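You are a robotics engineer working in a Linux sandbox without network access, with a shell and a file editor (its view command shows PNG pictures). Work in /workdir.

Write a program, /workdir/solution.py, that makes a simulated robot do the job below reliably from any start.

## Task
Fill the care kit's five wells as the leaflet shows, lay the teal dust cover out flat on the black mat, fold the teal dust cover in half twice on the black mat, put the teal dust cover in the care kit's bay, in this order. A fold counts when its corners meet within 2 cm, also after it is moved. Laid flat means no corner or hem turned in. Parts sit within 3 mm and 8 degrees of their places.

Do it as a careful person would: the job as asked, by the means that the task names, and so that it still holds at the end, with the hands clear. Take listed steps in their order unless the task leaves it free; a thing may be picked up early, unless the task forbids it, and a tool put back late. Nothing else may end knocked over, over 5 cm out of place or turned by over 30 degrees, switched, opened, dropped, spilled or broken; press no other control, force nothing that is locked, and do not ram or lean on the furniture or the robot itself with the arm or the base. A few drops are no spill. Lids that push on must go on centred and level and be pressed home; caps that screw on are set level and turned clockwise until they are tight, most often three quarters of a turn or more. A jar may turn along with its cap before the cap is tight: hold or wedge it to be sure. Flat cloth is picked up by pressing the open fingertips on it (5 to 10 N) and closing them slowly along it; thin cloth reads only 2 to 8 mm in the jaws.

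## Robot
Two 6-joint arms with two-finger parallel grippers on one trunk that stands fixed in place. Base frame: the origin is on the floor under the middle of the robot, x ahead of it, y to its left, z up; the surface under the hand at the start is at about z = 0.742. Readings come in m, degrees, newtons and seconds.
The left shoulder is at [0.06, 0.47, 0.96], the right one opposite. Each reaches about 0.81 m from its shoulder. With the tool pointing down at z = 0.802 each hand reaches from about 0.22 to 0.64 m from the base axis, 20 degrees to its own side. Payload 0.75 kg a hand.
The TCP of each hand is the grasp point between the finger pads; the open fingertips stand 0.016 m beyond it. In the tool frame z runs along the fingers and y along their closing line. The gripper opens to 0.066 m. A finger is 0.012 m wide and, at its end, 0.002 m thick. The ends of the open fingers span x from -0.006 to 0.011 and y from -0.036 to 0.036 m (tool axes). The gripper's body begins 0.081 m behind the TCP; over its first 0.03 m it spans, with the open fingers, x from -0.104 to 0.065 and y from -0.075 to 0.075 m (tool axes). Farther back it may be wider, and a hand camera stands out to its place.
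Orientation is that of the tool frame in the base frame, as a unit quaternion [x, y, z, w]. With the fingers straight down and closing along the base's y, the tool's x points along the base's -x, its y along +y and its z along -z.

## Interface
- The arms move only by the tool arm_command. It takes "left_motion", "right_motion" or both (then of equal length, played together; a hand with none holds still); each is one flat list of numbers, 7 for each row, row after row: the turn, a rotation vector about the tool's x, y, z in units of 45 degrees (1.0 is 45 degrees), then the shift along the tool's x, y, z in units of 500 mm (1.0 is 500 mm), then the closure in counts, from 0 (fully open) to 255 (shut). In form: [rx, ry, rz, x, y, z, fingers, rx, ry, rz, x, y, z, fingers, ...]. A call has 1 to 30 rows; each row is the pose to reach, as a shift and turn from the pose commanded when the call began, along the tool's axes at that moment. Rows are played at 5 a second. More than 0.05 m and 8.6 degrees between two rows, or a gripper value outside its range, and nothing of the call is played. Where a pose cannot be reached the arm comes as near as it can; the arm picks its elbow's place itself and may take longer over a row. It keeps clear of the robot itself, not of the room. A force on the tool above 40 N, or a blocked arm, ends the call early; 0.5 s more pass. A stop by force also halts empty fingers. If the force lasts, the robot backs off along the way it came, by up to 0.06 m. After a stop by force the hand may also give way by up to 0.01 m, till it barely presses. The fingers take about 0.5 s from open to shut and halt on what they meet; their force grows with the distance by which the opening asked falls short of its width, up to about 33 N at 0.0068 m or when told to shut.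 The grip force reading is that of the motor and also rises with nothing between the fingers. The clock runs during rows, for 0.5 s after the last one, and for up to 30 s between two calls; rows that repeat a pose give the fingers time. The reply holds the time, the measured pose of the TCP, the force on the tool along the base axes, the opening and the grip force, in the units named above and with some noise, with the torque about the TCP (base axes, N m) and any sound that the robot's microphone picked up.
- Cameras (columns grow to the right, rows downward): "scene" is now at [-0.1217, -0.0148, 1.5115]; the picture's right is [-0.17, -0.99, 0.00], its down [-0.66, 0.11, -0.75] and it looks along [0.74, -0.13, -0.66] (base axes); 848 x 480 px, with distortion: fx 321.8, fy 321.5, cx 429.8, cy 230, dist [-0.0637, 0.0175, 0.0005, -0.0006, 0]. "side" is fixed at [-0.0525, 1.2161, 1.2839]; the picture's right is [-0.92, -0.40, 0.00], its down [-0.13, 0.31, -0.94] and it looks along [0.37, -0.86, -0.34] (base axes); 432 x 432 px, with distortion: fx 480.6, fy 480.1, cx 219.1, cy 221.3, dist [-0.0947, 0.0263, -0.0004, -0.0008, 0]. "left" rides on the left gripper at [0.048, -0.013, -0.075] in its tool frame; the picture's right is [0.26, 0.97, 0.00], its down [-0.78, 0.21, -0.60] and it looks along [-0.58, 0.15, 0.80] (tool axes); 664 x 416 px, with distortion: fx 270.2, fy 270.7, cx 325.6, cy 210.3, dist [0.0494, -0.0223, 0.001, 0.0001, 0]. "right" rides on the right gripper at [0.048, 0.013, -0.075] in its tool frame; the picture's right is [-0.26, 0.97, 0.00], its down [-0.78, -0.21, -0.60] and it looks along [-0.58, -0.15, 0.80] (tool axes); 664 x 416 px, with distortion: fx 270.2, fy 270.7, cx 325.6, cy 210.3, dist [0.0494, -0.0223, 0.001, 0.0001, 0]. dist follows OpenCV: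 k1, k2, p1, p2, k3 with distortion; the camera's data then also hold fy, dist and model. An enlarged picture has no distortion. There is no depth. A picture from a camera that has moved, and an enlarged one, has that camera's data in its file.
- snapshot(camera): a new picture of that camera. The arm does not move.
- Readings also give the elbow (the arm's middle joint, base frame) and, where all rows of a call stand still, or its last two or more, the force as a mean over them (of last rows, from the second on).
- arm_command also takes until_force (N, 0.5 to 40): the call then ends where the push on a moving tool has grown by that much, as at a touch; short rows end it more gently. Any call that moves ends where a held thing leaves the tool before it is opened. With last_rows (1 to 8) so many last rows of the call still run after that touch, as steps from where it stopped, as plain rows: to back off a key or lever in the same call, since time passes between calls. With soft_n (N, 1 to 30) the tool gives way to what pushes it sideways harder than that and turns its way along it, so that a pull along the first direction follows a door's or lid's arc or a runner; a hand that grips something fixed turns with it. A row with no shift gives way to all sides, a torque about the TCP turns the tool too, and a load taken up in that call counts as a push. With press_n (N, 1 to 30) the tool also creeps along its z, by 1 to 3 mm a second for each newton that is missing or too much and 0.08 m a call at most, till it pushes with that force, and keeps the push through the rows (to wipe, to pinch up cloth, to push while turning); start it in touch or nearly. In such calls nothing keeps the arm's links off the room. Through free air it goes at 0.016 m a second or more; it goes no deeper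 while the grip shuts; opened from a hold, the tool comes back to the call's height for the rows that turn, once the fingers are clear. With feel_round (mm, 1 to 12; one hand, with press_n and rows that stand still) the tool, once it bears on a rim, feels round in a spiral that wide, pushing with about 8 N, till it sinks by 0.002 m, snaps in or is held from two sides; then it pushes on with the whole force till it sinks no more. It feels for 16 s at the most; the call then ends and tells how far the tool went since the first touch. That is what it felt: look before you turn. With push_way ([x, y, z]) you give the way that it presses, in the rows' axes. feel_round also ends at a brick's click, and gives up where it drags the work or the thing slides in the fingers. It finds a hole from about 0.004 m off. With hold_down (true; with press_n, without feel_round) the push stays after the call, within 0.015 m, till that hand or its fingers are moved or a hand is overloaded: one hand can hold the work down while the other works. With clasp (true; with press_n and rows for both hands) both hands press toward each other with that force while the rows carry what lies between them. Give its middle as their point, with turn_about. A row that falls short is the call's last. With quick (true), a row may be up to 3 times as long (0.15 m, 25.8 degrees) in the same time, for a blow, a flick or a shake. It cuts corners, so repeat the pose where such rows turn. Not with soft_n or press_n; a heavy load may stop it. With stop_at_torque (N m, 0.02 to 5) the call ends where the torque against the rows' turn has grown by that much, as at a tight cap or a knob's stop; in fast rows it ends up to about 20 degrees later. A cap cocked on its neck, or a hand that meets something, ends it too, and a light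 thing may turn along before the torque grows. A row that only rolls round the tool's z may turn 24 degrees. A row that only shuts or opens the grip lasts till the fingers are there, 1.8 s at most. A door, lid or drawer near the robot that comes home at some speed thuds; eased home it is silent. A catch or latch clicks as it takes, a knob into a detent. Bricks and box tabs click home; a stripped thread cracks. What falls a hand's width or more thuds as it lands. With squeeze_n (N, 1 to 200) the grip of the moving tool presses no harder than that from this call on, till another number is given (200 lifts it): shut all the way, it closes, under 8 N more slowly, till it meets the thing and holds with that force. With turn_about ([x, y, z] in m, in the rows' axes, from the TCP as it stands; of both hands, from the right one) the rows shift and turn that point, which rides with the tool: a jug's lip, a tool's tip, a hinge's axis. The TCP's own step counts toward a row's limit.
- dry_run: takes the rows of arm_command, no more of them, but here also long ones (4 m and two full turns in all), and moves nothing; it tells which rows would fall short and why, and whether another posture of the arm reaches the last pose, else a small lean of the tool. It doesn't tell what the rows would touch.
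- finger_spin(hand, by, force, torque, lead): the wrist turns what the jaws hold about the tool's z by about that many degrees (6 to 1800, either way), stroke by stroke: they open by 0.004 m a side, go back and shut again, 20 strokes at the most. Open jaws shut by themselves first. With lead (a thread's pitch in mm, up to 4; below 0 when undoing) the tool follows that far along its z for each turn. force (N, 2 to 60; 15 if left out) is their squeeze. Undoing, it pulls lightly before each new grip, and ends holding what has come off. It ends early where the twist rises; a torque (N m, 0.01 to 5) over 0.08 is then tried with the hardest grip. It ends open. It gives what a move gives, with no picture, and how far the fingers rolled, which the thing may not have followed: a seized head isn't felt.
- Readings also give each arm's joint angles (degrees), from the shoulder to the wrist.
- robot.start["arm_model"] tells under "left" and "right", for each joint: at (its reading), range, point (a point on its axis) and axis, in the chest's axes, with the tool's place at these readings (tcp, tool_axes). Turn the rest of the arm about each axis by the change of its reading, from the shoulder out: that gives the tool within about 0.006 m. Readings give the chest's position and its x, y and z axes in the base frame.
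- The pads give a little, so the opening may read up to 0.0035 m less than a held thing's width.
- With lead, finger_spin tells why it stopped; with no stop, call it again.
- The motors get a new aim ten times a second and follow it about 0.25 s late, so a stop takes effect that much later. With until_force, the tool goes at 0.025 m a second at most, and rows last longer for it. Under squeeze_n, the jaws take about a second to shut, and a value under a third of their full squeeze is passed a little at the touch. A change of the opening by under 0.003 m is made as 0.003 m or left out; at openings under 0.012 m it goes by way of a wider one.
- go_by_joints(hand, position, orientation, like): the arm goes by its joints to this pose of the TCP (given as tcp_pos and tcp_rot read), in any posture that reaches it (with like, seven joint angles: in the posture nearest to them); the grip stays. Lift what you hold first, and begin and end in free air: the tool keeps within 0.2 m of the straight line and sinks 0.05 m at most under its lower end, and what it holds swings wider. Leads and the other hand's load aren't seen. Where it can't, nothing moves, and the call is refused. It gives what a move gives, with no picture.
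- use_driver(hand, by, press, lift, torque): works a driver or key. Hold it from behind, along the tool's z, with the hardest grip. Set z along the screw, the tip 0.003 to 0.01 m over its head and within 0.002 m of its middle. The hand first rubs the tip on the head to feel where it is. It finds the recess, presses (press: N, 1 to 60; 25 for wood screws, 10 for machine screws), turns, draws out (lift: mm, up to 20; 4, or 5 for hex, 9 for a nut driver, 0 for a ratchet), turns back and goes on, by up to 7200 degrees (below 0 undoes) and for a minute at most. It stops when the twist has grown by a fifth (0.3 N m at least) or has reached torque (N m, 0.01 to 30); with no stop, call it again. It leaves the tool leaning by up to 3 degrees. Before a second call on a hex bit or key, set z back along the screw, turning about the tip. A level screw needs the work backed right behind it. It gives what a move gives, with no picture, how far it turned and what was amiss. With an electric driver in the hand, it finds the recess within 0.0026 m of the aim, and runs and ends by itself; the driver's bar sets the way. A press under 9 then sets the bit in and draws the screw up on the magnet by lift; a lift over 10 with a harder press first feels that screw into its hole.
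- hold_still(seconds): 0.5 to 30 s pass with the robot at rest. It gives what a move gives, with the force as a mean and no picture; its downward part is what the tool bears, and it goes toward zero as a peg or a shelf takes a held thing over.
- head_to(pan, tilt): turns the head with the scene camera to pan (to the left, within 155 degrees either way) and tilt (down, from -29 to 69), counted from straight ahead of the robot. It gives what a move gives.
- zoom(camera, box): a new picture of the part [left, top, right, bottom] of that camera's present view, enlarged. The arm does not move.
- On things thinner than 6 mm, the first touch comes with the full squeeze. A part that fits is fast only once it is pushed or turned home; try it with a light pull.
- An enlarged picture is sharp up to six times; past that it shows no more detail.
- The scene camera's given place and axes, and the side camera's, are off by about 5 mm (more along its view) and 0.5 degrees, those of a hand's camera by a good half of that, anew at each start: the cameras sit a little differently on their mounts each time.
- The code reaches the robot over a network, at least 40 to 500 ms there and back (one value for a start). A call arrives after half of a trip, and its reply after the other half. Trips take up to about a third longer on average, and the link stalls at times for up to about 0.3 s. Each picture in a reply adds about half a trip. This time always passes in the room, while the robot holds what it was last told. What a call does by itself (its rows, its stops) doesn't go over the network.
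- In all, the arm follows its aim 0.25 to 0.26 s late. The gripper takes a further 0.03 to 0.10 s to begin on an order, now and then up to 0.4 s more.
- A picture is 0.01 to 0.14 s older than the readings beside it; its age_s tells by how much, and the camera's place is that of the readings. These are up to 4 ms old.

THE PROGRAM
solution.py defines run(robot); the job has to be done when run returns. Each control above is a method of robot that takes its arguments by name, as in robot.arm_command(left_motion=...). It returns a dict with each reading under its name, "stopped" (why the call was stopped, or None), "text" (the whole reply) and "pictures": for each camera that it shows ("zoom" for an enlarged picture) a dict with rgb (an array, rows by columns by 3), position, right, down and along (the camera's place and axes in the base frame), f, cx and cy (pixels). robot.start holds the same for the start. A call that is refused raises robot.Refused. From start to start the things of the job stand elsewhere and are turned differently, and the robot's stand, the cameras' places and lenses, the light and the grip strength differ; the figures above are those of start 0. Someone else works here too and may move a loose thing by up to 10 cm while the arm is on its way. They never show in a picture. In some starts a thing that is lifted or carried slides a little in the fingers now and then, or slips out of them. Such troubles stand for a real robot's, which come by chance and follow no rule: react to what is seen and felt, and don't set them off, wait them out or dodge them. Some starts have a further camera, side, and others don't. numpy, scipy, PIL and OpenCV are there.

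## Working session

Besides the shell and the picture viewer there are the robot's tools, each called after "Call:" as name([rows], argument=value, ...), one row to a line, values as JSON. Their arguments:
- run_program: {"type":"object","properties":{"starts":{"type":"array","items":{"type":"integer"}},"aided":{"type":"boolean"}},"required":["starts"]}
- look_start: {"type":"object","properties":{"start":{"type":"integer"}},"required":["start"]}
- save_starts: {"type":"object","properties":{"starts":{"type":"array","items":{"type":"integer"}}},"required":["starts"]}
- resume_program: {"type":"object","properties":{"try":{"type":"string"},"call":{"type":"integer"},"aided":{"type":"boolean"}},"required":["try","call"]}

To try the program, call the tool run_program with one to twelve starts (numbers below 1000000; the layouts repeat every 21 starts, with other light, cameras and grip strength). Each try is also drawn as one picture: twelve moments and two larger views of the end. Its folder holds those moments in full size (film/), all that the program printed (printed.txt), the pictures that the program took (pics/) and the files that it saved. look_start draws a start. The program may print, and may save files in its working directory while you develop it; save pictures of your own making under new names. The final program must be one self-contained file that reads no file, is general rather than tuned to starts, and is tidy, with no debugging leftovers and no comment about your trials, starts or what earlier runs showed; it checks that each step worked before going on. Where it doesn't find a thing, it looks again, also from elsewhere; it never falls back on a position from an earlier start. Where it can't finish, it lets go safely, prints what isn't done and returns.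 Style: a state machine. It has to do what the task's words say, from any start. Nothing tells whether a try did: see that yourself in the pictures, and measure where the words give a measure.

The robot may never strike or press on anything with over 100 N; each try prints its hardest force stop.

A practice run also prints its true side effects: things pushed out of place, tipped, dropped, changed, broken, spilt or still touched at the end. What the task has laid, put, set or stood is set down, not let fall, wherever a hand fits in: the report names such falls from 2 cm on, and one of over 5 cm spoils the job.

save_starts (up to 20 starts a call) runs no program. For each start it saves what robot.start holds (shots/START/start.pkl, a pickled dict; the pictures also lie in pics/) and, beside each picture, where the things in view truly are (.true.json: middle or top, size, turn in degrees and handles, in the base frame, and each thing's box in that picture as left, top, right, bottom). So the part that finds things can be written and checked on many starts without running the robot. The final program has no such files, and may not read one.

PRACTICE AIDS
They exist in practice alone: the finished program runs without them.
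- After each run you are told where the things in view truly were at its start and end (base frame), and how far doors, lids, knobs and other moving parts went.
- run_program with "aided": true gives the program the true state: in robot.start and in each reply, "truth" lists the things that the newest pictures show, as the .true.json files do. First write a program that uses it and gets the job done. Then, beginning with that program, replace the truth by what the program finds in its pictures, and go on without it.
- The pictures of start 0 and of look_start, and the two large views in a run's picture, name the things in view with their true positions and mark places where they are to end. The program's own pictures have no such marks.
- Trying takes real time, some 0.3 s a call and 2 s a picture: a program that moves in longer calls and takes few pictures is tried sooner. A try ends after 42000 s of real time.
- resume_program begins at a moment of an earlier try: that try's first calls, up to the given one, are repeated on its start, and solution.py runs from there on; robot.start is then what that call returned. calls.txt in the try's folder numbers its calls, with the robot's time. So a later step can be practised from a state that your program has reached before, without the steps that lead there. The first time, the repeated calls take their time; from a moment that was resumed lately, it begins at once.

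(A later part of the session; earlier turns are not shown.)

```bash
cd /workdir/dev && cat p8_job.py
```

```text
# ---------------------------------------------------------------- the job

ROLL, DIP, HEIGHT = 45, 48, 0.03
STRIP_TURN = 12.0  # the strip lies so far off the x axis that only its near corners overhang the table
OVERHANG = 0.027
# Laying the strip: how far the crease has still to go, and its height.
DRAPE = ((0.2, 0.16), (0.19, 0.143), (0.16, 0.127), (0.115, 0.105), (0.065, 0.072), (0.024, 0.034), (0.007, 0.013), (0.0, 0.007))
# Turning the strip's near half over: way along the strip, height, and share of the half turn.
RAISING = ((0.01, 0.035, 0.03), (0.015, 0.11, 0.2), (0.002, 0.245, 0.36))
LANDING = ((-0.174, 0.17, 0.55), (-0.124, 0.125, 0.68), (-0.074, 0.078, 0.81), (-0.039, 0.042, 0.92), (-0.018, 0.019, 1.0),
           (0.0, 0.009, 1.0))


class Job:
    def __init__(self, robot):
        self.rig = Rig(robot)
        self.mat = None
        self.blocks = []
        self.holder = None
        self.lays = self.rounds = 0
        self.span = None
        self.cloth = None
        self.missed = []
        self.kit, self.leaflet, self.heap_block = None, [], []
        self.places, self.packed, self.tries = {}, set(), collections.Counter()
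        self.number = self.move = self.load = self.direction = None
        self.turner = self.along = self.out = self.tail = None

    def rest_pose(self, name):
        arm = self.rig[name]
        bearing = SIDE[name] * 30
        return at(arm.shoulder[:2] + 0.28 * way(bearing), 1.06), attitude(bearing)

    def survey(self):
        rig = self.rig
        for name in HANDS:
            rig.jump(name, rig[name].posture(*self.rest_pose(name)))
        for pan, tilt in ((0, 48), (-15, 44), (15, 44), (0, 56)):
            rig.turn_head(pan, tilt)
            mat = find_mat(rig.look("scene"))
            if mat is None:
                continue
            camera = rig.enlarge(at(mat.outline(0.04), MAT_Z))
            fitted = fit_head(camera, mat)
            if fitted is not None:
                true, self.mat = fitted
                rig.head_turn, rig.head_shift = camera.axes.T @ true.axes, (true.pos - camera.pos) @ camera.axes
                rig.head = rig.head.placed(true.axes, true.pos)
                return "calibrate"
        raise Trouble("the black mat is not in sight")

    def calibrate(self):
        rig = self.rig
        for name in HANDS:
            arm, cameras = rig[name], []
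            for attempt in range(3):
                for q, _ in lookouts(arm, self.mat, 10 if attempt == 0 else 6, attempt):
                    rig.jump(name, q)
                    cameras.append(rig.look(name))
                misfit = fit_arm(arm, self.mat, cameras)
                if misfit < 0.5:
                    break
            else:
                raise Trouble(f"the {name} arm could not be calibrated")
            print(f"{name} arm calibrated to {misfit:.2f} px")
            rig.jump(name, arm.posture(*self.rest_pose(name)))
        return "next_item"

    def resting(self, names):
        """The rest poses of those of these hands that are elsewhere."""
        return {name: self.rest_pose(name) for name in names if length(self.rig[name].pose[0] - self.rest_pose(name)[0]) > 0.04}

    def park(self, names=HANDS):
        if self.resting(names):
            travel(self.rig, self.resting(names), self.blocks)

    # ------------------------------------------------------------ filling the wells

    def on_table(self, point):
        x, y = self.mat.local(point)
        return -0.24 < x < 0.42 and abs(y) < 0.7 and all(block.aside(np.asarray(point)) > 0 for block in self.leaflet)

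    def base_at(self, point):
        """The height of what would bear a thing here; None off the table."""
        if not self.on_table(point):
            return None
        if self.kit.block.aside(point) < 0:
            return FLOOR_Z if (point[:2] - self.kit.centre) @ self.kit.axes[0] > 0.035 else WELL_Z + 0.002
        return MAT_Z if (abs(self.mat.local(point)) < MAT_HALF).all() else TABLE_Z

    def around(self, number):
        """All that stands on the table, but for this item and the case."""
        return self.leaflet + self.heap_block + [block_of(ITEMS[k], place) for k, place in self.places.items() if k != number]

    def screens(self, kit):
        return [hull_points(ITEMS[k], kit.seat(k), WELL_Z - FLOOR_Z + 0.004) for k in self.packed]

    def see_half(self, side):
        corners = self.mat.place([[x, side * y] for x in (-0.24, 0.27) for y in (-0.1, 0.66)])
        return self.rig.enlarge(np.vstack([at(corners, TABLE_Z), at(corners, TABLE_Z + 0.08)]))

    def see_kit(self):
        """Finds the case; returns the picture that shows it."""
        for side in (-1, 1, -1):
            camera = self.see_half(side)
            for guess in filter(None, (find_kit(camera, self.on_table), self.kit)):
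                kit, shares = fit_kit(camera, guess, self.screens(guess))
                if shares.sum() > 1.2:
                    self.kit = kit
                    hook("kit", self, camera, shares)
                    return camera
        raise Trouble("the care kit is not in sight")

    def seated(self, camera, number):
        item, seat = ITEMS[number], self.kit.seat(number)
        sighting = sight_near(camera, item, seat, 0.0)
        if sighting is None:
            return False
        place, share = fit_place(item, [sighting], seat, np.diag([0.0007, 0.0007, 0.01]))
        hook("seated", self, number, place.foot - seat.foot, share)
        return share > 0.3 and length(place.foot - seat.foot) < 0.007

    def see_table(self):
        """Finds the leaflet, the case, the containers and the heap of the dust cover."""
        self.leaflet = self.leaflet or find_leaflet(self.rig.head, self.mat)
        cameras = [self.see_kit()]
        self.packed = {k for k in range(len(ITEMS)) if self.seated(cameras[0], k)}
        self.places = {k: self.kit.seat(k) for k in self.packed}
        if len(self.packed) < len(ITEMS):
            cameras.append(self.see_half(1))
            hook("left", self, cameras[1])
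            self.see_items(cameras)
            heaps = [find_cloth(camera) for camera in cameras]
            self.heap_block = [Heap(heap) for heap in heaps if heap is not None]
        else:
            self.heap_block = []
        self.blocks = self.around(None) + [self.kit.block]

    def see_items(self, cameras):
        for k in set(range(len(ITEMS))) - set(self.places):
            fits = [fit for fit in (find_item(camera, ITEMS[k], self.base_at) for camera in cameras) if fit]
            if fits:
                self.places[k] = max(fits, key=lambda fit: fit[0])[1]
                hook("found", self, k, fits)

    def next_item(self):
        self.park()
        self.see_table()
        waiting = [k for k in range(len(ITEMS)) if k not in self.packed and self.tries[k] < 7]
        if not waiting:
            self.heap_block = []
            self.blocks = self.around(None) + [self.kit.block]
            return "inspect"
        self.number = waiting[0]
        self.tries[self.number] += 1
        return "plan_item" if self.number in self.places else "search"

    def search(self):
        """Looks for a container with the hand cameras, from above."""
        rig, (x, y) = self.rig, self.mat.centre
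        for name, spot in (("left", (x - 0.1, y + 0.45)), ("left", (x + 0.05, y + 0.3)), ("left", (x, max(y, 0.0))),
                           ("right", (x, min(y, 0.0))), ("right", (x - 0.05, y - 0.4))):
            goal = leaned(rig[name], at(spot, 0.98), attitude(rig[name].bearing(spot), -10))
            travel(rig, {name: goal, **self.resting([OTHER[name]])}, self.blocks, FULL_OPENING)
            self.see_items([rig.look(name)])
            if self.number in self.places:
                return "plan_item"
        self.tries[self.number] += 3
        raise Trouble(f"the {ITEMS[self.number].name} is not in sight")

    def free_spots(self, item, blocks, cost):
        """Level places with room round them, the cheapest first."""
        spots = Grid(self.mat.centre - [0.17, 0.25], self.mat.centre + [0.14, 0.58], 0.02).xy.reshape(-1, 2)
        room = np.min([block.aside(spots) for block in blocks], 0) - item.radius
        edge = abs((abs(self.mat.local(spots)) - MAT_HALF).max(1)) - item.radius
        costs = np.where((room > 0.025) & (edge > 0.006), cost(spots) + 40 * np.maximum(0.07 - room, 0), np.inf)
        return [at(spots[k], self.base_at(spots[k])) for k in np.argsort(costs)[:24] if costs[k] < np.inf]

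    def moves(self):
        """Ways to get the container into its well or nearer to that, the most direct first."""
        item, place, seat = ITEMS[self.number], self.places[self.number], self.kit.seat(self.number)
        arms, others = list(self.rig.arms.values()), self.around(self.number)
        blocks = others + [self.kit.block] * bool(self.kit.block.aside(middle_of(item, place)) > 0)

        def stretch(spots):
            return sum(40 * np.maximum(length(spots - arm.shoulder[:2]) - 0.55, 0) for arm in arms) + 8 * abs(spots[:, 0] - 0.38)

        if stands(place):
            yield plan_move(arms, item, place, seat, others, True)
        for spot in self.free_spots(item, others + [self.kit.block], stretch):
            move = length(spot - place.foot) > 0.03 and plan_move(arms, item, place, Place(spot, UP), blocks)
            if move and plan_move(arms, item, move.goal, seat, others, True):
                yield move
        near = self.free_spots(item, others + [self.kit.block],
                               lambda spots: 10 * length(spots - [0.38, np.clip(place.foot[1], -0.35, 0.45)]))[::3]
        for spot in near:
            yield plan_move(arms, item, place, Place(spot, UP), blocks)
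        for spot, arm in itertools.product(near, arms):
            yield plan_move([arm], item, place, lying(item, spot, arm.bearing(spot) + 180, spot[2]), blocks)

    def plan_item(self):
        self.move = next(filter(None, self.moves()), None)
        if self.move is None:
            self.tries[self.number] += 3
            raise Trouble(f"no hand can take the {ITEMS[self.number].name} where it is")
        hook("plan", self)
        return "grasp"

    def grasp(self):
        """Looks at the container again from just above, and takes it."""
        rig, move, item, place = self.rig, self.move, ITEMS[self.number], self.places[self.number]
        name, arm, opening = move.name, rig[move.name], clear_opening(item)
        upright_on_base = place.axis[2] > 0.999 and self.kit.block.aside(place.foot) > 0
        sightings = [] if upright_on_base else [sight_near(rig.enlarge(hull_points(item, place), 12), item, place, 0.01)]
        above = block_of(item, place).top + (0.015 if upright_on_base else 0.06)
        hover = lifted(arm, grip_pose(place, move.take, move.height, move.depth), above)
        self.blocks = self.around(None) + [self.kit.block]
        travel(rig, {name: hover, **self.resting([OTHER[name]])}, self.blocks, opening, 0.87)
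        camera = rig.look(name)
        sightings.append(sight_near(camera, item, place, 0.01 if upright_on_base else 0.05))
        if None in sightings:
            raise Trouble(f"the {item.name} is no longer where it was")
        if upright_on_base:
            seen, share = fit_place(item, sightings, place, 0.01 * np.eye(3)[:2])
        else:
            seen, share = fit_place(item, sightings, place, 0.02 * np.eye(3), 15 * np.eye(3))
        hook("grasp", self, camera, place, seen, share)
        if share < 0.3:
            raise Trouble(f"the {item.name} does not stand as it did")
        self.places[self.number] = seen
        if length(middle_of(item, seen) - middle_of(item, place)) > 0.01 or seen.axis @ place.axis < 0.985:
            self.tries[self.number] += 1
            return "plan_item" if self.tries[self.number] < 7 else "next_item"
        pose = grip_pose(seen, swing_onto(place.axis, seen.axis) @ move.take, move.height, move.depth)
        if not rig.move({name: [pose]}, 0.08):
            raise Trouble(f"the hand was stopped at the {item.name}")
        rig.settle({name: pose}, 0.0012, 2)
        for _ in range(2):
            if rig.jaws([name], 0.0, squeeze_n=SQUEEZE):
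                break
        if not grips(arm, item):
            self.release(opening)
            raise Slip(f"the fingers missed the {item.name}")
        camera = rig.look(name)
        sighting = sight_near(camera, item, seen, 0.005)
        if upright_on_base and sighting is not None:
            seen = fit_place(item, [sighting], seen, 0.0004 * np.eye(3)[:2])[0]
        self.load = Load(arm, item, seen, camera)
        hook("held", self, camera)
        return "deliver"

    def bring(self, place, axes):
        """Carries the load to this place in the air."""
        load, name = self.load, self.move.name
        goal = load.pose_for(place, axes)
        goal = leaned(load.arm, goal[0] + goal[1] @ TIP, goal[1], 0.587)
        lowest = load.arm.tip[2] + 0.025
        postures = route(self.rig, {name: goal}, self.around(self.number) + [self.kit.block],
                         lowest + np.arange(0, 0.17, 0.02), load.points)
        carry_along(self.rig, postures)
        if not load.held():
            raise Slip(f"the {load.item.name} has slipped")
        self.rig.arrive(postures)

    def deliver(self):
        """Carries the container to just above its goal, and looks how it sits in the hand."""
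        move, load = self.move, self.load
        goal = self.kit.seat(self.number, WELL_Z + 0.032) if move.packs else Place(move.goal.foot + 0.02 * UP, move.goal.axis)
        self.bring(goal, move.put)
        camera = self.rig.look(move.name)
        hook("over", self, camera)
        load.review(camera)
        if not move.packs:
            return "set_down"
        grown = load.item._replace(radius=load.item.radius + 0.0015)
        kit, shares = fit_kit(camera, self.kit, self.screens(self.kit) + [hull_points(grown, load.place, -0.002)])
        hook("wells", self, kit, shares)
        if shares[self.number] > 0.4 or shares.sum() > 0.8:
            self.kit = kit
            return "insert"
        self.tries[self.number] += 1
        self.bring(Place(self.places[self.number].foot + 0.02 * UP, UP), move.take)
        self.move = move._replace(goal=self.places[self.number], put=move.take, packs=False)
        return "set_down"

    def lower(self, place, rows):
        """Takes the load on to a place just below; returns by how much it stays above it."""
        rig, name = self.rig, self.move.name
        rig.send({name: rig.creep(name, self.load.pose_for(place, self.move.put), rows)})
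        hook("lowered", self, place)
        if not self.load.held():
            raise Slip(f"the {self.load.item.name} has slipped")
        return self.load.place.foot[2] - place.foot[2]

    def release(self, opening):
        name, self.load = self.move.name, None
        self.rig.move({name: [self.rig[name].pose]}, opening=opening, squeeze_n=200)
< truncated lines 299-446 >
...on = np.array([middle[0] - 0.1, np.clip(-0.16 * side, middle[1] - 0.17, middle[1] + 0.17)]), way(72 * side)
        azimuth, tip = azimuth_of(arm.pose[1]), arm.tip
        first = tip + 0.12 * UP if tip[2] < 0.9 else at([max(tip[0], 0.3), tip[1]], 1.1)
        carry(rig, {name: [upright(arm, first, azimuth), upright(arm, at((tip[:2] + spot) / 2, 1.1), azimuth),
                           upright(arm, at(spot, 1.27), arm.bearing(spot))]}, 0.18)
        rig.wait(1.0)
        carry(rig, {name: [upright(arm, at(spot + direction * out, z), arm.bearing(spot))
                           for out, z in ((0.1, 1.2), (0.22, 1.09), (0.33, 0.99), (0.44, 0.95))]})
        self.direction = direction
        return "take_tail"

    def tail_of(self, cloth):
        tip = min(cloth.tips, key=lambda tip: tip.point @ self.direction)
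        outermost = cloth.points[np.argmin(cloth.points @ self.direction)]
        return tip if (tip.point - outermost) @ self.direction < 0.015 else cloth.tip_at(outermost)

    def take_tail(self):
        """The other hand takes the end that trailed last; if it cannot, that end is to be picked up afresh."""
        rig, other = self.rig, OTHER[self.holder]
        for _ in range(3):
            cloth = self.see_cloth("tail")
            tail = self.tail_of(cloth)
            print("tail", tail, "reach", length(at(tail.point, MAT_Z) - rig[self.holder].tip))
            plan = plan_tip_pinch(rig[other], cloth, tail, self.blocks, rig[self.holder].tip)
            if plan is None or between_hands(plan.pose(), rig[self.holder].pose) < 0.03:
                break
            if pinch(rig, {other: plan}, self.blocks):
                self.span = DIAGONAL_SPAN
                return "lay_out"
            let_go(rig, {other: -self.direction})
            self.park([other])
        self.heap(tail.point + 0.28 * self.direction)
        return "inspect"

    def heap(self, place):
        """Sets what the holding hand has down on the mat."""
        name, self.holder = self.holder, None
        arm = self.rig[name]
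        place = self.mat.place(np.clip(self.mat.local(place), 0.07 - MAT_HALF, MAT_HALF - 0.07))
        carry(self.rig, {name: [upright(arm, at(place, MAT_Z + 0.04), azimuth_of(arm.pose[1]))]}, 0.16)
        let_go(self.rig, {name: np.zeros(2)}, 0.04)

    def carry_pair(self, steps, speed=0.13):
        """Both hands, pointing toward each other, through steps of (x, y, z, distance between them, dip, roll)."""
        carry(self.rig, {name: [pointing_in(self.rig[name], [x, y + SIDE[name] * apart / 2, z], dip, roll - 90)
                                for x, y, z, apart, dip, roll in steps] for name in HANDS}, speed)

    def lay_out(self):
        """Draws the cloth taut between the hands, lets it down before the table, and trails it over the edge onto the mat.

        Held by a long hem, it lands flat; held by opposite corners, it lands with a long hem on top.
        """
        rig, (x, y) = self.rig, self.mat.centre + [0, self.span / 2 - 0.206]
        left, right = (rig[name].tip for name in HANDS)
        middle, apart = (left + right) / 2, min(length(left - right), self.span - 0.01)
        self.carry_pair([(middle[0] / 2 + 0.19, (middle[1] + y) / 2, 0.99, apart, 75, 0), (x - 0.13, y, 1.1, apart, 65, 0),
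                         (x - 0.21, y, 1.1, apart, 62, 0)])
        while apart < self.span:
            apart = min(apart + 0.02, self.span)
            self.carry_pair([(x - 0.21, y, 1.1, apart, 62, 0)], 0.05)
            reached = length(rig["left"].tip - rig["right"].tip)
            print("   stretch", round(apart, 3), round(reached, 4), rig["left"].force, rig["right"].force)
            if reached < apart - 0.006:
                apart = reached - 0.005
                break
        self.carry_pair([(x - 0.275, y, 1.08, apart, 62, 0), (x - 0.275, y, 1.01, apart, 62, 0)])
        hook("hung", self)
        short, roll = (0.0, ROLL) if self.span == HEM_SPAN else (0.04, ROLL)
        self.carry_pair([(x + ahead - short * share, y, max(z, MAT_Z + HEIGHT), apart, dip, roll * share) for ahead, z, dip, share in (
            (-0.18, 0.95, 58, 0.15), (-0.08, 0.865, 54, 0.5), (0.02, 0.805, 50, 0.85), (0.075, 0.78, DIP, 1), (0.106, 0.0, DIP, 1))], 0.11)
        hook("laid", self)
        draw_out(rig, HANDS)
        return "inspect"

    # ------------------------------------------------------------ folding and stowing

    def see_folded(self, size, tag):
        """The cloth's outline, which has to be about a rectangle of this size."""
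        self.park()
        cloth = self.see_cloth(tag)
        sides = cloth.rectangle()[2]
        if abs(sides - size).max() > 0.07 or not 0.75 < cloth.area / size.prod() < 1.45:
            raise Trouble("the dust cover has come out of its fold")
        return cloth

    def take_best(self, options):
        """Pinches in the best of these ways that keeps the hands apart; returns the pinches, or None after a miss."""
        choices = sorted(itertools.product(*options.values()), key=lambda plans: sum(plan.cost for plan in plans))
        for plans in choices:
            if len(plans) == 1 or between_hands(plans[0].pose(), plans[1].pose(), plans[0].opening) > 0.02:
                pinches = dict(zip(options, plans))
                return pinches if self.take(pinches) else None
        raise Trouble("the hands cannot pinch the dust cover where it lies")

    def smooth(self):
        """Presses down the corners, which curl where they were pinched."""
        corners = self.cloth.hem_corners()
        spots = corners + 0.013 * (unit(np.roll(corners, 1, 0) - corners) + unit(np.roll(corners, -1, 0) - corners)) / math.sqrt(2)
        dab(self.rig, {"left": spots[1], "right": spots[2]}, self.blocks)
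        dab(self.rig, {"left": spots[0], "right": spots[3]})
        hook("stage", self, "smoothed")
        return "fold_once"

    def fold_once(self):
        """Both hands pinch up the line midway between the long hems, and lay the hanging halves down as one strip.

        The strip runs away from the robot, with its hems toward the hand that is to turn its near corners over.
        """
        rig, cloth = self.rig, self.cloth
        self.turner = "left" if self.mat.centre[1] > 0 else "right"
        side, box, corners, options = SIDE[self.turner], cloth.box(), cloth.corners(), {}
        across, along = unit(box[1] - box[0]), unit(box[0] - box[3])
        for name, ends in zip(HANDS, (corners[:2], corners[:1:-1])):
            out = SIDE[name] * along
            hems = [cloth.edge(end - 0.06 * out, sign * across) for end, sign in zip(ends, (-1, 1))]
            bias, inset = (0.001, 0.026) if name == self.turner else (0.0, 0.014)
            middle = cloth.edge(np.mean(hems, 0) + 0.06 * out + bias * across, out)
            plans = pinch_options(rig[name], middle - inset * out, heading(across), 0.052, (1, 1), 0, self.blocks)
            options[name] = [plan for plan in plans if wrap(plan.azimuth) * side > 0]
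        pinches = self.take_best(options)
        if pinches is None:
            return "inspect"
        hook("stage", self, "ridge")
        crease = pinches[self.turner].point - pinches[OTHER[self.turner]].point
        self.along = way(side * STRIP_TURN)
        self.out = side * normal_of(self.along)
        start, turn = (rig["left"].tip + rig["right"].tip)[:2] / 2, side * STRIP_TURN - heading(crease)
        goal = [self.mat.centre[0] - TABLE_EDGE - OVERHANG, 0.152 * side] - 0.143 * self.out + (0.016 + length(crease) / 2) * self.along
        carry(rig, held_path(rig, pinches, [(start, 0.1, 0)]), 0.1)
        hook("half", self)
        for plan in pinches.values():
            plan.tilt = 0
        carry(rig, held_path(rig, pinches, [(start, 0.18, 0), ((start + goal) / 2 + 0.09 * self.out, 0.18, turn / 2),
                                            (goal + 0.2 * self.out, 0.175, turn)]), 0.11)
        rig.wait(0.6)
        hook("stage", self, "hanging")
        carry(rig, held_path(rig, pinches, [(goal + left * self.out, rise, turn) for left, rise in DRAPE]), 0.08)
        hook("stage", self, "strip")
        let_go(rig, {self.turner: -self.out}, 0.04)
        return "take_corner"

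    def see_corner(self, near, along, tag):
        """The strip's outer corner near this point, at the end that faces this way."""
        view = [near + ahead * along + aside * self.out for ahead in (-0.12, 0.06) for aside in (-0.19, 0.06)]
        camera = self.rig.enlarge(at(view, MAT_Z))
        cloth = find_cloth(camera, MAT_Z + 0.003)
        if cloth is None:
            raise Trouble("the dust cover is not in sight")
        corner = cloth.outer_corner(near, along, self.out)
        hook("corner", self, camera, tag, near, corner)
        return corner

    def take_corner(self):
        """One hand keeps its pinch on the crease; the other slips a finger under the two overhanging corners and grips them."""
        rig, name, side, opening = self.rig, self.turner, SIDE[self.turner], 0.05
        holder, aside = rig[OTHER[name]], np.array([0.0, 0.055 * side])
        corner = self.see_corner(holder.tip[:2] - 0.016 * self.along + 0.145 * self.out, -self.along, "near")
        grip = corner + 0.026 * self.along - 0.027 * self.out
        under = np.array([self.mat.centre[0] - TABLE_EDGE - 0.023, grip[1]])
        carry(rig, {holder.name: [tip_pose(holder.tip, rot(at(self.along, 0.0) * side * math.radians(16)) @ holder.pose[1])]})
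        travel(rig, {name: flat_pose(at(under + aside, MAT_Z + 0.03), flat_axes(side, -110, 50), opening)}, self.blocks, opening)
        hook("eye", self, name, "eye")
        for direction in range(-106, -130, -4):
            axes, low = flat_axes(side, direction, 50), MAT_Z - 0.015
            way_in = rig.trace({name: [flat_pose(at(spot, z), axes, opening) for spot, z in (
                (under + aside, MAT_Z + 0.02), (under + aside, low), (under, low), ((under + grip) / 2, MAT_Z - 0.004),
                (grip, MAT_Z + 0.002))]}, 0.05, 36)
            if rig.allows(name, way_in[name]):
                break
        hook("note", "direction", direction)
        if not rig.follow(way_in):
            raise Trouble(f"the hand was stopped at the table's edge: {rig.stopped}")
        hook("eye", self, name, "under")
        rig.move({name: [flat_pose(at(grip, MAT_Z + 0.004), axes, 0.0)]}, 0.03, opening=0.0)
        rig.jaws([name], 0.0)
        hook("eye", self, name, "shut")
        if not holds(rig[name]):
            raise Slip("the fingers missed the dust cover's corners")
        return "fold_twice"

    def fold_twice(self):
        """Both hands turn the strip's near half over like a page, and set its corners on the far ones."""
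        rig, name, side, along, out = self.rig, self.turner, SIDE[self.turner], self.along, self.out
        turner, holder = rig[name], rig[OTHER[name]]
        start, azimuth, direction = holder.tip[:2], azimuth_of(holder.pose[1]), side * heading(turner.pose[1][:, 2])
        apart = (turner.tip[:2] - start) @ out

        def turn_page(steps, speed):
            paths = {holder.name: [], name: []}
            for spot, rise, share in steps:
                lean = rot(at(along, 0.0) * side * math.radians(np.interp(share, [0, 0.5, 1], [16, 35, 12])))
                tip = at(spot, MAT_Z + rise + np.interp(share, [0.7, 1], [0, 0.013]))
                paths[holder.name].append(leaned(holder, tip, lean @ attitude(azimuth - side * min(108, 135 * share)), 0.585))
                axes = flat_axes(side, direction + (-62 - direction) * share, 50 - 5 * share, 180 * share)
                paths[name].append(leaned(turner, at(spot + (apart + 0.004 * share) * out, MAT_Z + rise), axes, 0.585))
            carry(rig, paths, speed)

        turn_page([(start + ahead * along - 0.09 * rise * out, rise, share) for ahead, rise, share in RAISING], 0.1)
        self.tail = self.see_corner(start + 0.285 * along + 0.145 * out, along, "tail")
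        goal = self.tail - 0.018 * along - (0.017 + apart) * out
        hook("both", self, name, "top")
        turn_page([(goal + ahead * along, rise, share) for ahead, rise, share in LANDING[:4]], 0.085)
        hook("both", self, name, "hover")
        turn_page([(goal + ahead * along, rise, share) for ahead, rise, share in LANDING[4:]], 0.085)
        hook("both", self, name, "landed")
        tip, axes = turner.tip, turner.pose[1]
        back = -at(unit(axes[:2, 2]), 0.0)
        rig.move({name: [flat_pose(tip, axes, 0.016)]}, 0.02, opening=0.016)
        rig.move({name: [flat_pose(tip + 0.035 * back, axes, 0.016), flat_pose(tip + 0.05 * back + 0.05 * UP, axes, 0.016)]}, 0.05)
        rig.move({name: [tip_pose(tip + 0.08 * back + 0.14 * UP, flat_axes(side, -70, 65, 110))]})
        let_go(rig, {holder.name: -out}, 0.04)
        return "stow"

    def stow(self):
        """The right hand takes the packet by its spine and trails it low over the case's rim, so that the corners stay stacked."""
        rig, cloth, opening = self.rig, self.see_folded(PACKET, "packet"), 0.035
        hook("stack", self, "mat")
        self.see_kit()
        middle, out, sides = cloth.rectangle()
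        out = -out * np.sign(out[0])
        near = middle + out * (sides[1] / 2 - 0.04)
        near = np.mean([cloth.edge(near + side * sides[0] / 2, side) for side in (normal_of(out), -normal_of(out))], 0)
        spot = cloth.edge(near + 0.03 * out, out)
        jaw_way = max(heading(out) % 360, rig["right"].bearing(spot) + 127)
        plans = pinch_options(rig["right"], spot - way(jaw_way) * (opening / 2 - 0.008), jaw_way, opening, (4, 0), -1, self.blocks)
        pinches = self.take_best({"right": (plan for plan in plans if wrap(plan.azimuth) < 0)})
        if pinches is None:
            return "stow"
        hook("stage", self, "scooped")
        spot, turn, (x, y) = pinches["right"].shut() + 0.04 * out, 270 - jaw_way, self.kit.bay - [0.025, 0]
        steps = [(spot, 0.03, 0)]
        for share in (0.25, 0.5, 0.75, 1.0):
            spot = spot + 0.035 * way(heading(out) + (270 - heading(out) % 360) * (1.1 * share + 0.2))
            steps.append((spot, 0.03 + 0.04 * share, turn * share))
        steps += [([x, y + aside], rise, turn) for aside, rise in
                  ((0.17, 0.07), (-0.03, 0.07), (-0.07, 0.048), (-0.088, 0.025), (-0.092, 0.008))]
        carry(rig, held_path(rig, pinches, steps), 0.09)
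        hook("stage", self, "laid")
        let_go(rig, {"right": np.zeros(2)}, 0.025)
        self.park()
        hook("bay", self)
        hook("stack", self, "bay")
        return None

    def recover(self):
        """After a slip: sets down what a hand still holds, and looks afresh."""
        held = [name for name in HANDS if holds(self.rig[name])]
        if len(held) == 1:
            self.holder = held[0]
            let_go(self.rig, {OTHER[held[0]]: np.zeros(2)})
            self.park([OTHER[held[0]]])
            return "trail"
        self.put_down(HANDS)
        return "inspect"
```

```bash
cd /workdir/dev && sed -n 296,450p p8_job.py
```

```text
    def release(self, opening):
        name, self.load = self.move.name, None
        self.rig.move({name: [self.rig[name].pose]}, opening=opening, squeeze_n=200)

    def set_down(self):
        goal = self.move.goal
        self.lower(Place(goal.foot + 0.006 * UP, goal.axis), 2)
        for depth in (0.002, 0.005):
            if self.lower(Place(goal.foot - depth * UP, goal.axis), 2) > 0.0015:
                break
        seen = self.load.place
        self.places[self.number] = Place(at(seen.foot, goal.foot[2]), goal.axis)
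        self.release(clear_opening(ITEMS[self.number]))
        return "plan_item" if stands(goal) and self.tries[self.number] == 1 else "next_item"

    def feel_for_well(self):
        """Lets the foot of the load circle on the rim till it sinks; True if it has."""
        rig, load, name = self.rig, self.load, self.move.name
        rig.move({name: [load.arm.pose]})
        rig.send({name: [np.r_[load.arm.aim, load.arm.grip]] * 3}, press_n=9, feel_round=4, push_way=(-load.axis).tolist())
        load.arm.aim, load.arm.adrift = load.arm.q - load.arm.play(load.arm.q)[0], True
        hook("felt", self)
        return not load.review(rig.look(name)) and load.place.foot[2] < WELL_Z - 0.003

    def insert(self):
        """Lowers the container into its well, feeling for it if it meets the rim, and presses it home."""
        rig, number, load, name = self.rig, self.number, self.load, self.move.name
        for height, rows in ((0.015, 3), (0.007, 2)):
            self.lower(self.kit.seat(number, WELL_Z + height), rows)
        rig.settle({name: load.pose_for(self.kit.seat(number, WELL_Z + 0.005), self.move.put)}, 0.0008, 2)
        blocked = any(self.lower(self.kit.seat(number, WELL_Z - depth), 2) > 0.0027 for depth in (0.0, 0.0035, 0.008))
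        if not blocked or self.feel_for_well():
            for depth in (0.002, 0.005):
                if self.lower(Place(at(load.place.foot, FLOOR_Z - depth), UP), 3) > 0.002:
                    break
            camera = rig.look(name)
            hook("home", self, camera)
            if not load.review(camera) and load.place.foot[2] < FLOOR_Z + 0.012:
                self.places[number] = self.kit.seat(number)
                self.packed.add(number)
                self.release(clear_opening(load.item, True))
                self.blocks = self.around(None) + [self.kit.block]
                return "next_item"
        self.tries[number] += 1
        if self.tries[number] >= 7:
            raise Trouble(f"the {load.item.name} does not go into its well")
        return "deliver"

    def recover_item(self):
        """Puts back what the hand still holds, and starts on the container afresh."""
        if self.load is not None and self.load.held():
            place = self.places[self.number]
            self.bring(Place(place.foot + 0.02 * UP, place.axis), self.move.take)
            self.move = self.move._replace(goal=place, put=self.move.take, packs=False)
            self.set_down()
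        elif self.load is not None:
            self.release(clear_opening(self.load.item))
            self.rig.wait(2.0)
        return "next_item"

    # ------------------------------------------------------------ spreading the cloth

    def see_cloth(self, tag):
        for grow in ((0.04, 0.08), (0.2, 0.45)):
            camera = self.rig.enlarge(at(self.mat.place((MAT_HALF + grow) * [[-1, -1], [1, -1], [1, 1], [-1, 1]]), MAT_Z))
            self.cloth = find_cloth(camera)
            hook("see", self, camera, tag)
            if self.cloth is not None and (self.holder or not self.cloth.cut_off):
                break
        if self.cloth is None:
            raise Trouble("the dust cover is not in sight")
        return self.cloth

    def lies_flat(self, cloth):
        """True if the silhouette is the whole rectangle, on the mat and with four sharp corners."""
        if cloth.area < 0.985 * CLOTH.prod():
            return False
        corners, tips = cloth.hem_corners(), cloth.corners()
        sides = length(corners - np.roll(corners, -1, 0)) - np.tile(CLOTH, 2)
        blunt = ((corners - tips) * unit(corners - cloth.centre)).sum(1)
        print("flat?", round(cloth.area / CLOTH.prod(), 3), sides.round(3), blunt.round(3), abs(self.mat.local(tips)).max(0).round(3))
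        return sides.min() > -0.025 and blunt.max() < 0.0115 and (abs(self.mat.local(tips)) < MAT_HALF).all()

    def inspect(self):
        self.holder = None
        self.park()
        cloth = self.see_cloth("inspect")
        if self.lies_flat(cloth):
            return "smooth"
        self.rounds += 1
        hems = cloth.long_hems()
        print("hems", [round(hem[0], 2) for hem in hems])
        for doubt, *tips in hems:
            pinches = doubt < min(1.5, hems[0][0] + 0.12) and self.lays < 5 and self.plan_pair(cloth, tips)
            if pinches:
                self.lays += 1
                if not self.take(pinches):
                    return "inspect"
                self.span = HEM_SPAN
                return "lay_out"
        self.lays = 0
        return "pick_up"

    def plan_pair(self, cloth, tips):
        """Pinches for the left and the right hand at these two tips, or None."""
        pinches = {}
        for name, tip, other in zip(HANDS, tips, tips[::-1]):
            pinches[name] = plan_tip_pinch(self.rig[name], cloth, tip, self.blocks, other.point)
        if None in pinches.values():
            return None
        gap = between_hands(*(plan.pose() for plan in pinches.values()))
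        return pinches if gap > 0.02 else None

    def take(self, pinches):
        """Pinches the cloth; unless every hand gets hold of it, they all put it down again."""
        if len(pinch(self.rig, pinches, self.blocks)) == len(pinches):
            self.missed = []
            return True
        print("a pinch missed the dust cover")
        self.missed += [plan.point for plan in pinches.values()]
        self.put_down(pinches)
        return False

    def put_down(self, names):
        rig = self.rig
        held = [name for name in names if holds(rig[name])]
        if held:
            rig.move({name: [leaned(rig[name], at(rig[name].tip, MAT_Z + 0.012), rig[name].pose[1], 0.585)] for name in held}, 0.1)
        let_go(rig, dict.fromkeys(names, np.zeros(2)))

    def pick_up(self):
        """Takes the tip that looks most like a corner."""
        cloth, options = self.cloth, []
        for tip, name in itertools.product(cloth.tips, HANDS):
            plan = plan_tip_pinch(self.rig[name], cloth, tip, self.blocks)
            if plan:
                missed = sum(length(point - plan.point) < 0.03 for point in self.missed)
                options.append((max(tip.angle, 100) / 20 + 10 * tip.clutter + 0.3 * plan.cost + missed, name, plan))
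        if not options:
            raise Trouble("no hand can pinch the dust cover where it lies")
        _, name, plan = min(options, key=lambda option: option[0])
        if not self.take({name: plan}):
            return "inspect"
        self.holder = name
        return "trail"

    def trail(self):
        """Lets the cloth hang from one hand and trails it over the mat: what hung lowest is a corner."""
        rig, name = self.rig, self.holder
        arm, side, middle = rig[name], SIDE[name], self.mat.centre
        spot, direction = np.array([middle[0] - 0.1, np.clip(-0.16 * side, middle[1] - 0.17, middle[1] + 0.17)]), way(72 * side)
        azimuth, tip = azimuth_of(arm.pose[1]), arm.tip
        first = tip + 0.12 * UP if tip[2] < 0.9 else at([max(tip[0], 0.3), tip[1]], 1.1)
        carry(rig, {name: [upright(arm, first, azimuth), upright(arm, at((tip[:2] + spot) / 2, 1.1), azimuth),
                           upright(arm, at(spot, 1.27), arm.bearing(spot))]}, 0.18)
```

```bash
cd /workdir/dev && cat p7_pinch.py p4_plan.py
```

```text
# ---------------------------------------------------------------- handling the cloth

STIFFNESS = np.array([340.0, 340.0, 340.0, 100.0, 100.0, 100.0])  # N m a radian, for each joint
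PRESS = 7.0
LAYER = 0.002


class Slip(Trouble):
    """What a hand held has left it."""


class Pinch:
    """Where and how a hand pinches cloth.

    layers counts the cloth under the finger on the tool's -y and +y side; still is the side (-1 or 1) whose
    finger stays put while the other sweeps, or 0 if both move.
    """

    def __init__(self, point, azimuth, tilt, opening, layers, still=0, cost=0.0):
        self.point, self.azimuth, self.tilt, self.opening = np.array(point[:2], float), azimuth, tilt, opening
        self.layers, self.still, self.cost = layers, still, cost
        self.base = MAT_Z

    def pose(self, rise=0.0, opening=None):
        """The tool's pose once the jaws have closed to this opening."""
        opening = max(self.opening if opening is None else opening, 2 * LAYER * max(*self.layers, 1))
        low, high = (max(LAYER * count - 0.001, 0.0006) for count in self.layers)
        bank = float(np.clip((high - low) / opening, -0.12, 0.12))
        centre = self.point + self.still * way(self.azimuth + 90) * (self.opening - opening) / 2
        level = (low + high) / 2 + self.still * (high - low - bank * opening) / 2
        level += 0.005 * abs(math.sin(math.radians(self.tilt)))
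        return tip_pose(at(centre, self.base + level + rise), attitude(self.azimuth, self.tilt, math.degrees(bank)))

    def shut(self):
        """Where the fingers meet."""
        return self.point + self.still * way(self.azimuth + 90) * self.opening / 2


def azimuth_of(axes):
    return heading(axes[:, 1]) - 90


def upright(arm, tip, azimuth):
    """The pose with the fingers' ends at tip, as upright as the reach and as near the azimuth as the wrist allows."""
    bearing = arm.bearing(tip)
    return leaned(arm, np.asarray(tip, float), attitude(bearing + np.clip(wrap(azimuth - bearing), -120, 120)))


def pinch_options(arm, point, jaw_way, opening, layers, still, blocks, cost=0.0):
    """The ways, best first, in which the arm can pinch with jaws that close along jaw_way."""
    options = []
    for flip in (1, -1):
        azimuth = jaw_way - 90 * flip
        swing = wrap(azimuth - arm.bearing(point))
        for tilt in (-40, -34, -28, -20, -10, 0, 10, 20, 28, 34, 40) if abs(swing) < 145 else ():
            plan = Pinch(point, azimuth, tilt, opening, layers[::flip], still * flip)
            stretch = [arm.stretch(*plan.pose(0.0, width)) for width in (opening, 0.0)]
            plan.cost = cost + (tilt / 25) ** 2 + (swing / 80) ** 2 + max(0, max(stretch) - 0.57) * 80
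            if min(stretch) > 0.24 and max(stretch) < 0.588:
                options.append(plan)
    for plan in sorted(options, key=lambda plan: plan.cost):
        if hand_gap(plan.pose(), opening, blocks) > 0.005:
            q = arm.posture(*plan.pose())
            if q is not None and abs(q[5]) < 2.6 and q[4] > 0.3 and forearm_gap(arm, q, blocks) > 0.01:
                yield plan


def plan_pinch(arm, outline, spot, jaw_way, blocks, weight, facing):
    """The best way for this arm to pinch the cloth at the spot, with jaws closing about along jaw_way; or None.

    If facing is a point, the hand's azimuth has to be toward it.
    """
    plans = []
    for off in sorted(range(-60, 61, 10), key=abs):
        cost = weight * (off / 20) ** 2
        if all(cost < plan.cost for plan in plans):
            point, opening = outline.bite(spot, jaw_way + off, 0.056)
            layers = (outline.inside(point + np.outer([-1, 1], way(jaw_way + off)) * opening / 2) > 0).astype(int)
            options = pinch_options(arm, point, jaw_way + off, opening, layers, layers[1] - layers[0], blocks, cost)
            plans += itertools.islice((plan for plan in options
                                       if facing is None or way(plan.azimuth) @ unit(facing[:2] - spot) > -0.1), 1)
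    return min(plans, key=lambda plan: plan.cost, default=None)


def plan_tip_pinch(arm, outline, tip, blocks, facing=None):
    """A pinch astride a pointed tip, or across the edge of a blunt one."""
    pointed = tip.angle < 118
    spot = tip.point + tip.inward * (0.022 if tip.angle < 85 else 0.016)
    return plan_pinch(arm, outline, spot, heading(tip.inward) + 90 * pointed, blocks, 1.0 if pointed else 0.3, facing)


def holds(arm):
    return arm.grip > 250 and arm.opening > 0.0003


def pressed(rig, postures, openings, forces):
    """Rows that follow the postures while the jaws change and the fingertips press down with these forces."""
    tracks = {}
    for name, track in postures.items():
        tracks[name] = rig.aims(name, track, openings.get(name))
        for row, q, force in zip(tracks[name], track[1:], np.linspace(*forces, len(track))[1:]):
            pos, _, points, ways = rig[name].chain(q)
            row[:6] -= force * Arm.jacobian(pos, points, ways)[2] / STIFFNESS
    return tracks


def touch_down(rig, poses, force):
    """Lowers the fingertips to these poses and presses; returns the postures at which they touch."""
    descent = rig.trace({name: [pose] for name, pose in poses.items()}, 0.035, 36)
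    tracks = pressed(rig, descent, {}, (0.0, 0.0))
    for name, track in tracks.items():
        pos, _, points, ways = rig[name].chain(descent[name][-1])
        track.append(track[-1] - np.r_[force * Arm.jacobian(pos, points, ways)[2] / STIFFNESS, 0])
    rig.send(tracks)
    return {name: track[-1] for name, track in descent.items()}


def dab(rig, spots, blocks=None, layers=1):
    """Presses cloth flat at these spots with shut fingers; without blocks, the hands go straight there."""
    def poses(rise):
        return {name: upright(rig[name], at(spot, MAT_Z + rise), rig[name].bearing(spot)) for name, spot in spots.items()}

    above = {name: [pose] for name, pose in poses(0.04).items()}
    if blocks is None:
        rig.move(above, opening=0.0)
    else:
        travel(rig, poses(0.04), blocks, 0.0)
    touch_down(rig, poses(0.001 + layers * LAYER), 5.0)
    rig.move(above, 0.08)


def pinch(rig, plans, blocks):
    """Presses the open fingertips down, closes them slowly and lifts a little; returns the hands that hold cloth."""
    travel(rig, {name: plan.pose(0.035) for name, plan in plans.items()}, blocks,
           {name: plan.opening for name, plan in plans.items()})
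    return pinch_here(rig, plans)


def pinch_here(rig, plans):
    hook("hover", rig, plans)
    postures = {name: [q] for name, q in touch_down(rig, {name: plan.pose() for name, plan in plans.items()}, PRESS).items()}
    hook("down", rig, plans)
    for share in np.linspace(1, 0, 17)[1:]:
        for name, plan in plans.items():
            q = rig[name].solve(*plan.pose(0.0, share * plan.opening), postures[name][-1])
            postures[name].append(postures[name][-1] if q is None else q)
    tracks = pressed(rig, postures, dict.fromkeys(plans, 0.0), (PRESS, 0.7 * PRESS))
    while tracks and not rig.send(tracks):
        done = max(int(min(np.interp(-rig[name].opening, [-plan.opening, 0], [0, 16]) for name, plan in plans.items())),
                   20 - len(next(iter(tracks.values()))))
        tracks = {name: track[done - 16:] for name, track in tracks.items()} if done < 16 else None
    hook("shut", rig, plans)
    rig.jaws(plans, 0.0)
    for _ in range(3):
        if rig.move({name: [plan.pose(0.035, 0.0)] for name, plan in plans.items()}, speed=0.05, opening=0.0):
            break
    hook("lift", rig, plans)
    return [name for name in plans if holds(rig[name])]


def carry_along(rig, postures, holders=None):
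    """Moves hands, of which these or all hold something, and goes on after a stop as long as they still hold it."""
    for _ in range(4):
        arrived = rig.follow(postures)
        if not all(holds(rig[name]) for name in holders or postures):
            raise Slip("the load slipped out of the fingers")
        if arrived:
            return
        done = int(np.argmin(sum(length(np.array(track) - rig[name].q) for name, track in postures.items())))
        postures = {name: [rig[name].q] + track[min(done + 1, len(track) - 1):] for name, track in postures.items()}
    raise Trouble(f"the hand keeps being stopped: {rig.stopped}")


def carry(rig, paths, speed=0.13):
    carry_along(rig, rig.trace(paths, speed, 36))


def held_path(rig, pinches, steps):
    """Poses that carry what these pinches hold, taut and as one piece, through steps of (place, rise, turn)."""
    poses = {name: plan.pose(0.0, 0.0) for name, plan in pinches.items()}
    tips = {name: pos + axes @ TIP for name, (pos, axes) in poses.items()}
    middle, paths = np.mean(list(tips.values()), 0), {}
    for name, (_, axes) in poses.items():
        offset = tips[name] - middle + 0.0013 * unit(tips[name] - middle)
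        turns = [rot(UP * math.radians(turn)) for *_, turn in steps]
        paths[name] = [leaned(rig[name], at(place, middle[2] + rise) + turn @ offset, turn @ axes, 0.585)
                       for (place, rise, _), turn in zip(steps, turns)]
    return paths


def let_go(rig, aways, opening=0.03):
    """Opens the jaws, each toward the given direction while its other finger stays put, and lifts them clear."""
    starts = {}
    for name, away in aways.items():
        axes = rig[name].pose[1]
        shift = axes[:, 1] * float(np.clip(3 * (at(away, 0.0) @ axes[:, 1]), -1, 1)) * opening / 2
        starts[name] = rig[name].tip + at(shift, max(shift[2], 0.0) + 0.001), axes
    rig.move({name: [leaned(rig[name], tip, axes, 0.588)] for name, (tip, axes) in starts.items()}, 0.02, opening=opening)
    rig.move({name: [leaned(rig[name], tip + at(aways[name] * out, up), axes, 0.588) for out, up in ((0.004, 0.025), (0.01, 0.06))]
              for name, (tip, axes) in starts.items()}, speed=0.08, opening=opening)


def flat_axes(side, direction, dip, roll=0.0):
    """Tool axes for a flat grip from the left or the right: one finger above the other, pointing down by dip."""
    return attitude(side * direction, 90 - dip) @ rot([0, 0, -side * math.radians(90 + roll)])


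def flat_pose(tip, axes, opening):
    """The pose that puts the end of the lower finger at tip."""
    return tip_pose(tip + axes[:, 1] * np.sign(axes[2, 1]) * opening / 2, axes)


def draw_out(rig, names, opening=0.018):
    """Opens leaning jaws above their lower fingers, and draws them back from the cloth."""
    paths = {}
    for name in names:
        tip, axes = rig[name].tip, rig[name].pose[1]
        tip = tip + axes[:, 1] * np.clip(3 * axes[2, 1], -1, 1) * opening / 2
        paths[name] = [leaned(rig[name], tip - back * axes[:, 2], axes, 0.588) for back in (0.0, 0.07)]
    rig.move({name: path[:1] for name, path in paths.items()}, 0.02, opening=opening)
    rig.move({name: path[1:] for name, path in paths.items()}, 0.06)


def pointing_in(arm, tip, dip, roll):
    """The pose at tip in which the fingers point across to the other side, as far as the reach allows."""
    for direction in range(-90, -44, 2):
        axes = flat_axes(SIDE[arm.name], direction, dip, roll)
        if arm.stretch(*tip_pose(tip, axes)) < 0.58:
            break
    return leaned(arm, np.asarray(tip), axes, 0.582)

# ---------------------------------------------------------------- keeping clear of things

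def box_points(low, high, step=0.025):
    """Points on the faces of a box."""
    axes = [np.linspace(a, b, max(2, round((b - a) / step) + 1)) for a, b in zip(low, high)]
    points = np.stack(np.meshgrid(*axes), -1).reshape(-1, 3)
    return points[(np.isclose(points, low) | np.isclose(points, high)).any(1)]


HAND_BOXES = np.array([[[-0.104, -0.075, -0.13], [0.065, 0.075, -0.081]],  # gripper body
                       [[0.034, -0.028, -0.09], [0.063, 0.028, -0.06]],  # hand camera
                       [[-0.04, -0.04, -0.24], [0.04, 0.04, -0.13]]])  # wrist
BODY_POINTS = np.vstack([box_points(*box) for box in HAND_BOXES])


def finger_points(opening):
    depth = np.array([0.0, 0.008, 0.018, 0.03, 0.045, 0.06, 0.08])
    return np.vstack([np.c_[TIP[0] + sx * (0.006 + 0.2 * depth),
                            sy * (opening / 2 + outer * (0.003 + 0.4 * depth)), TIP[2] - depth]
                      for sx in (-1, 0, 1) for sy in (-1, 1) for outer in (0, 1)])


class Block:
    """Something that stands on the table: a rounded rectangle in plan, up to a height."""

    def __init__(self, centre, top, radius=0.0, half=(0.0, 0.0), turn=0.0):
        self.centre, self.top, self.radius, self.half = np.array(centre[:2], float), top, radius, np.array(half, float)
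        self.axes = np.array([way(turn), way(turn + 90)])

    def aside(self, xy):
        """Distance in plan."""
        return length(np.maximum(abs((xy[..., :2] - self.centre) @ self.axes.T) - self.half, 0)) - self.radius

    def gap(self, points):
        aside, above = self.aside(points), points[..., 2] - self.top
        return np.hypot(np.maximum(aside, 0), np.maximum(above, 0)) + np.minimum(np.maximum(aside, above), 0)


class Heap(Block):
    """Crumpled cloth, within its silhouette."""

    def __init__(self, outline):
        super().__init__(outline.centre, MAT_Z + 0.075)
        self.outline = outline

    def aside(self, xy):
        return np.maximum(-self.outline.inside(xy), length(xy[..., :2] - self.centre) - 0.25)


def least_gap(blocks, points):
    return min((float(block.gap(points).min()) for block in blocks), default=1.0)


def hand_gap(pose, opening, blocks):
    """The least distance from the hand to the blocks, and from all of it but the fingers to the mat."""
    body = pose[0] + BODY_POINTS @ pose[1].T
    fingers = pose[0] + finger_points(opening) @ pose[1].T
    return min(body[:, 2].min() - MAT_Z, least_gap(blocks, np.vstack([body, fingers])))


def forearm_gap(arm, q, blocks):
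    points = arm.true_chain(q)[2]
    line = np.linspace(points[2], points[4], 8)
    return min(line[:, 2].min() - MAT_Z, least_gap(blocks, line)) - 0.045


def between_hands(first, second, opening=0.03):
    """The least distance between two hands."""
    if length(first[0] - second[0]) > 0.55:
        return 0.1
    gaps = []
    for one, two in ((first, second), (second, first)):
        local = (one[0] + np.vstack([BODY_POINTS, finger_points(opening)]) @ one[1].T - two[0]) @ two[1]
        for low, high in HAND_BOXES:
            gaps.append(length(np.maximum(np.maximum(low - local, local - high), 0)).min())
    return min(min(gaps), length(first[0] - second[0]) - opening - 0.02)


def leaned(arm, tip, axes, stretch=0.575):
    """The pose with the fingers' ends at tip, its axes swung away from the shoulder just enough to reach there."""
    pivot = at(-normal_of(way(arm.bearing(tip))), 0.0)
    poses = [tip_pose(tip, rot(pivot * math.radians(swing)) @ axes) for swing in range(0, 112, 2)]
    stretches = np.array([arm.stretch(*pose) for pose in poses])
    return poses[int(np.argmax(stretches <= max(stretch, stretches.min())))]


def lifted(arm, pose, z):
    """The pose, raised to at least this height of the fingers' ends."""
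    tip = pose[0] + pose[1] @ TIP
    return leaned(arm, at(tip, z), pose[1], max(0.585, arm.stretch(*pose))) if tip[2] < z else pose


def route(rig, goals, blocks, floors, load=None):
    """Postures that take hands up, across at the lowest clear one of these heights, and down to their goal poses.

    load holds the points, in the tool's frame, of what a hand carries.
    """
    best = None
    for floor in floors:
        try:
            rise = rig.trace({name: [lifted(rig[name], rig[name].pose, floor)] for name in goals}, 0.2, 38)
            above = {name: rig[name].posture(*lifted(rig[name], goal, floor)) for name, goal in goals.items()}
            if any(q is None for q in above.values()):
                continue
            descent = rig.trace({name: [goal] for name, goal in goals.items()}, 0.18, 38, above)
        except Trouble:
            continue
        rows = 1 + int(max(np.max(abs(above[name] - rise[name][-1]) / np.radians([4.5, 5, 7, 8, 8, 8])) for name in goals))
        across = {name: np.linspace(rise[name][-1], above[name], rows + 1) for name in goals}
        gap = 1.0
        for k in range(rows + 1):
            poses = {name: rig[name].true_chain(across[name][k] if name in goals else rig[name].q)[:2] for name in HANDS}
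            gap = min([gap, between_hands(*poses.values())] + [hand_gap(poses[name], 0.05, blocks) for name in goals])
            for name in goals if load is not None else ():
                points = poses[name][0] + load @ poses[name][1].T
                gap = min(gap, least_gap(blocks, points), points[:, 2].min() - MAT_Z)
        if best is None or gap > best[0]:
            best = gap, {name: rise[name][:-1] + list(across[name]) + descent[name][1:] for name in goals}
        if gap > 0.018:
            break
    if best is None or best[0] < 0.005:
        raise Trouble("there is no clear way for the hand")
    return best[1]


def travel(rig, goals, blocks, opening=None, floor=0.9):
    """Takes empty hands up, across and down to their goal poses."""
    for name in goals:
        arm = rig[name]
        if arm.adrift:
            rig.move({name: [lifted(arm, arm.pose, floor)]})
            rig.jump(name, arm.q)
    postures = route(rig, goals, blocks, (floor, floor + 0.07, floor + 0.15))
    if not rig.follow(postures, opening):
        raise Trouble(f"the hand was stopped on its way: {rig.stopped}")
    rig.arrive(postures)
```

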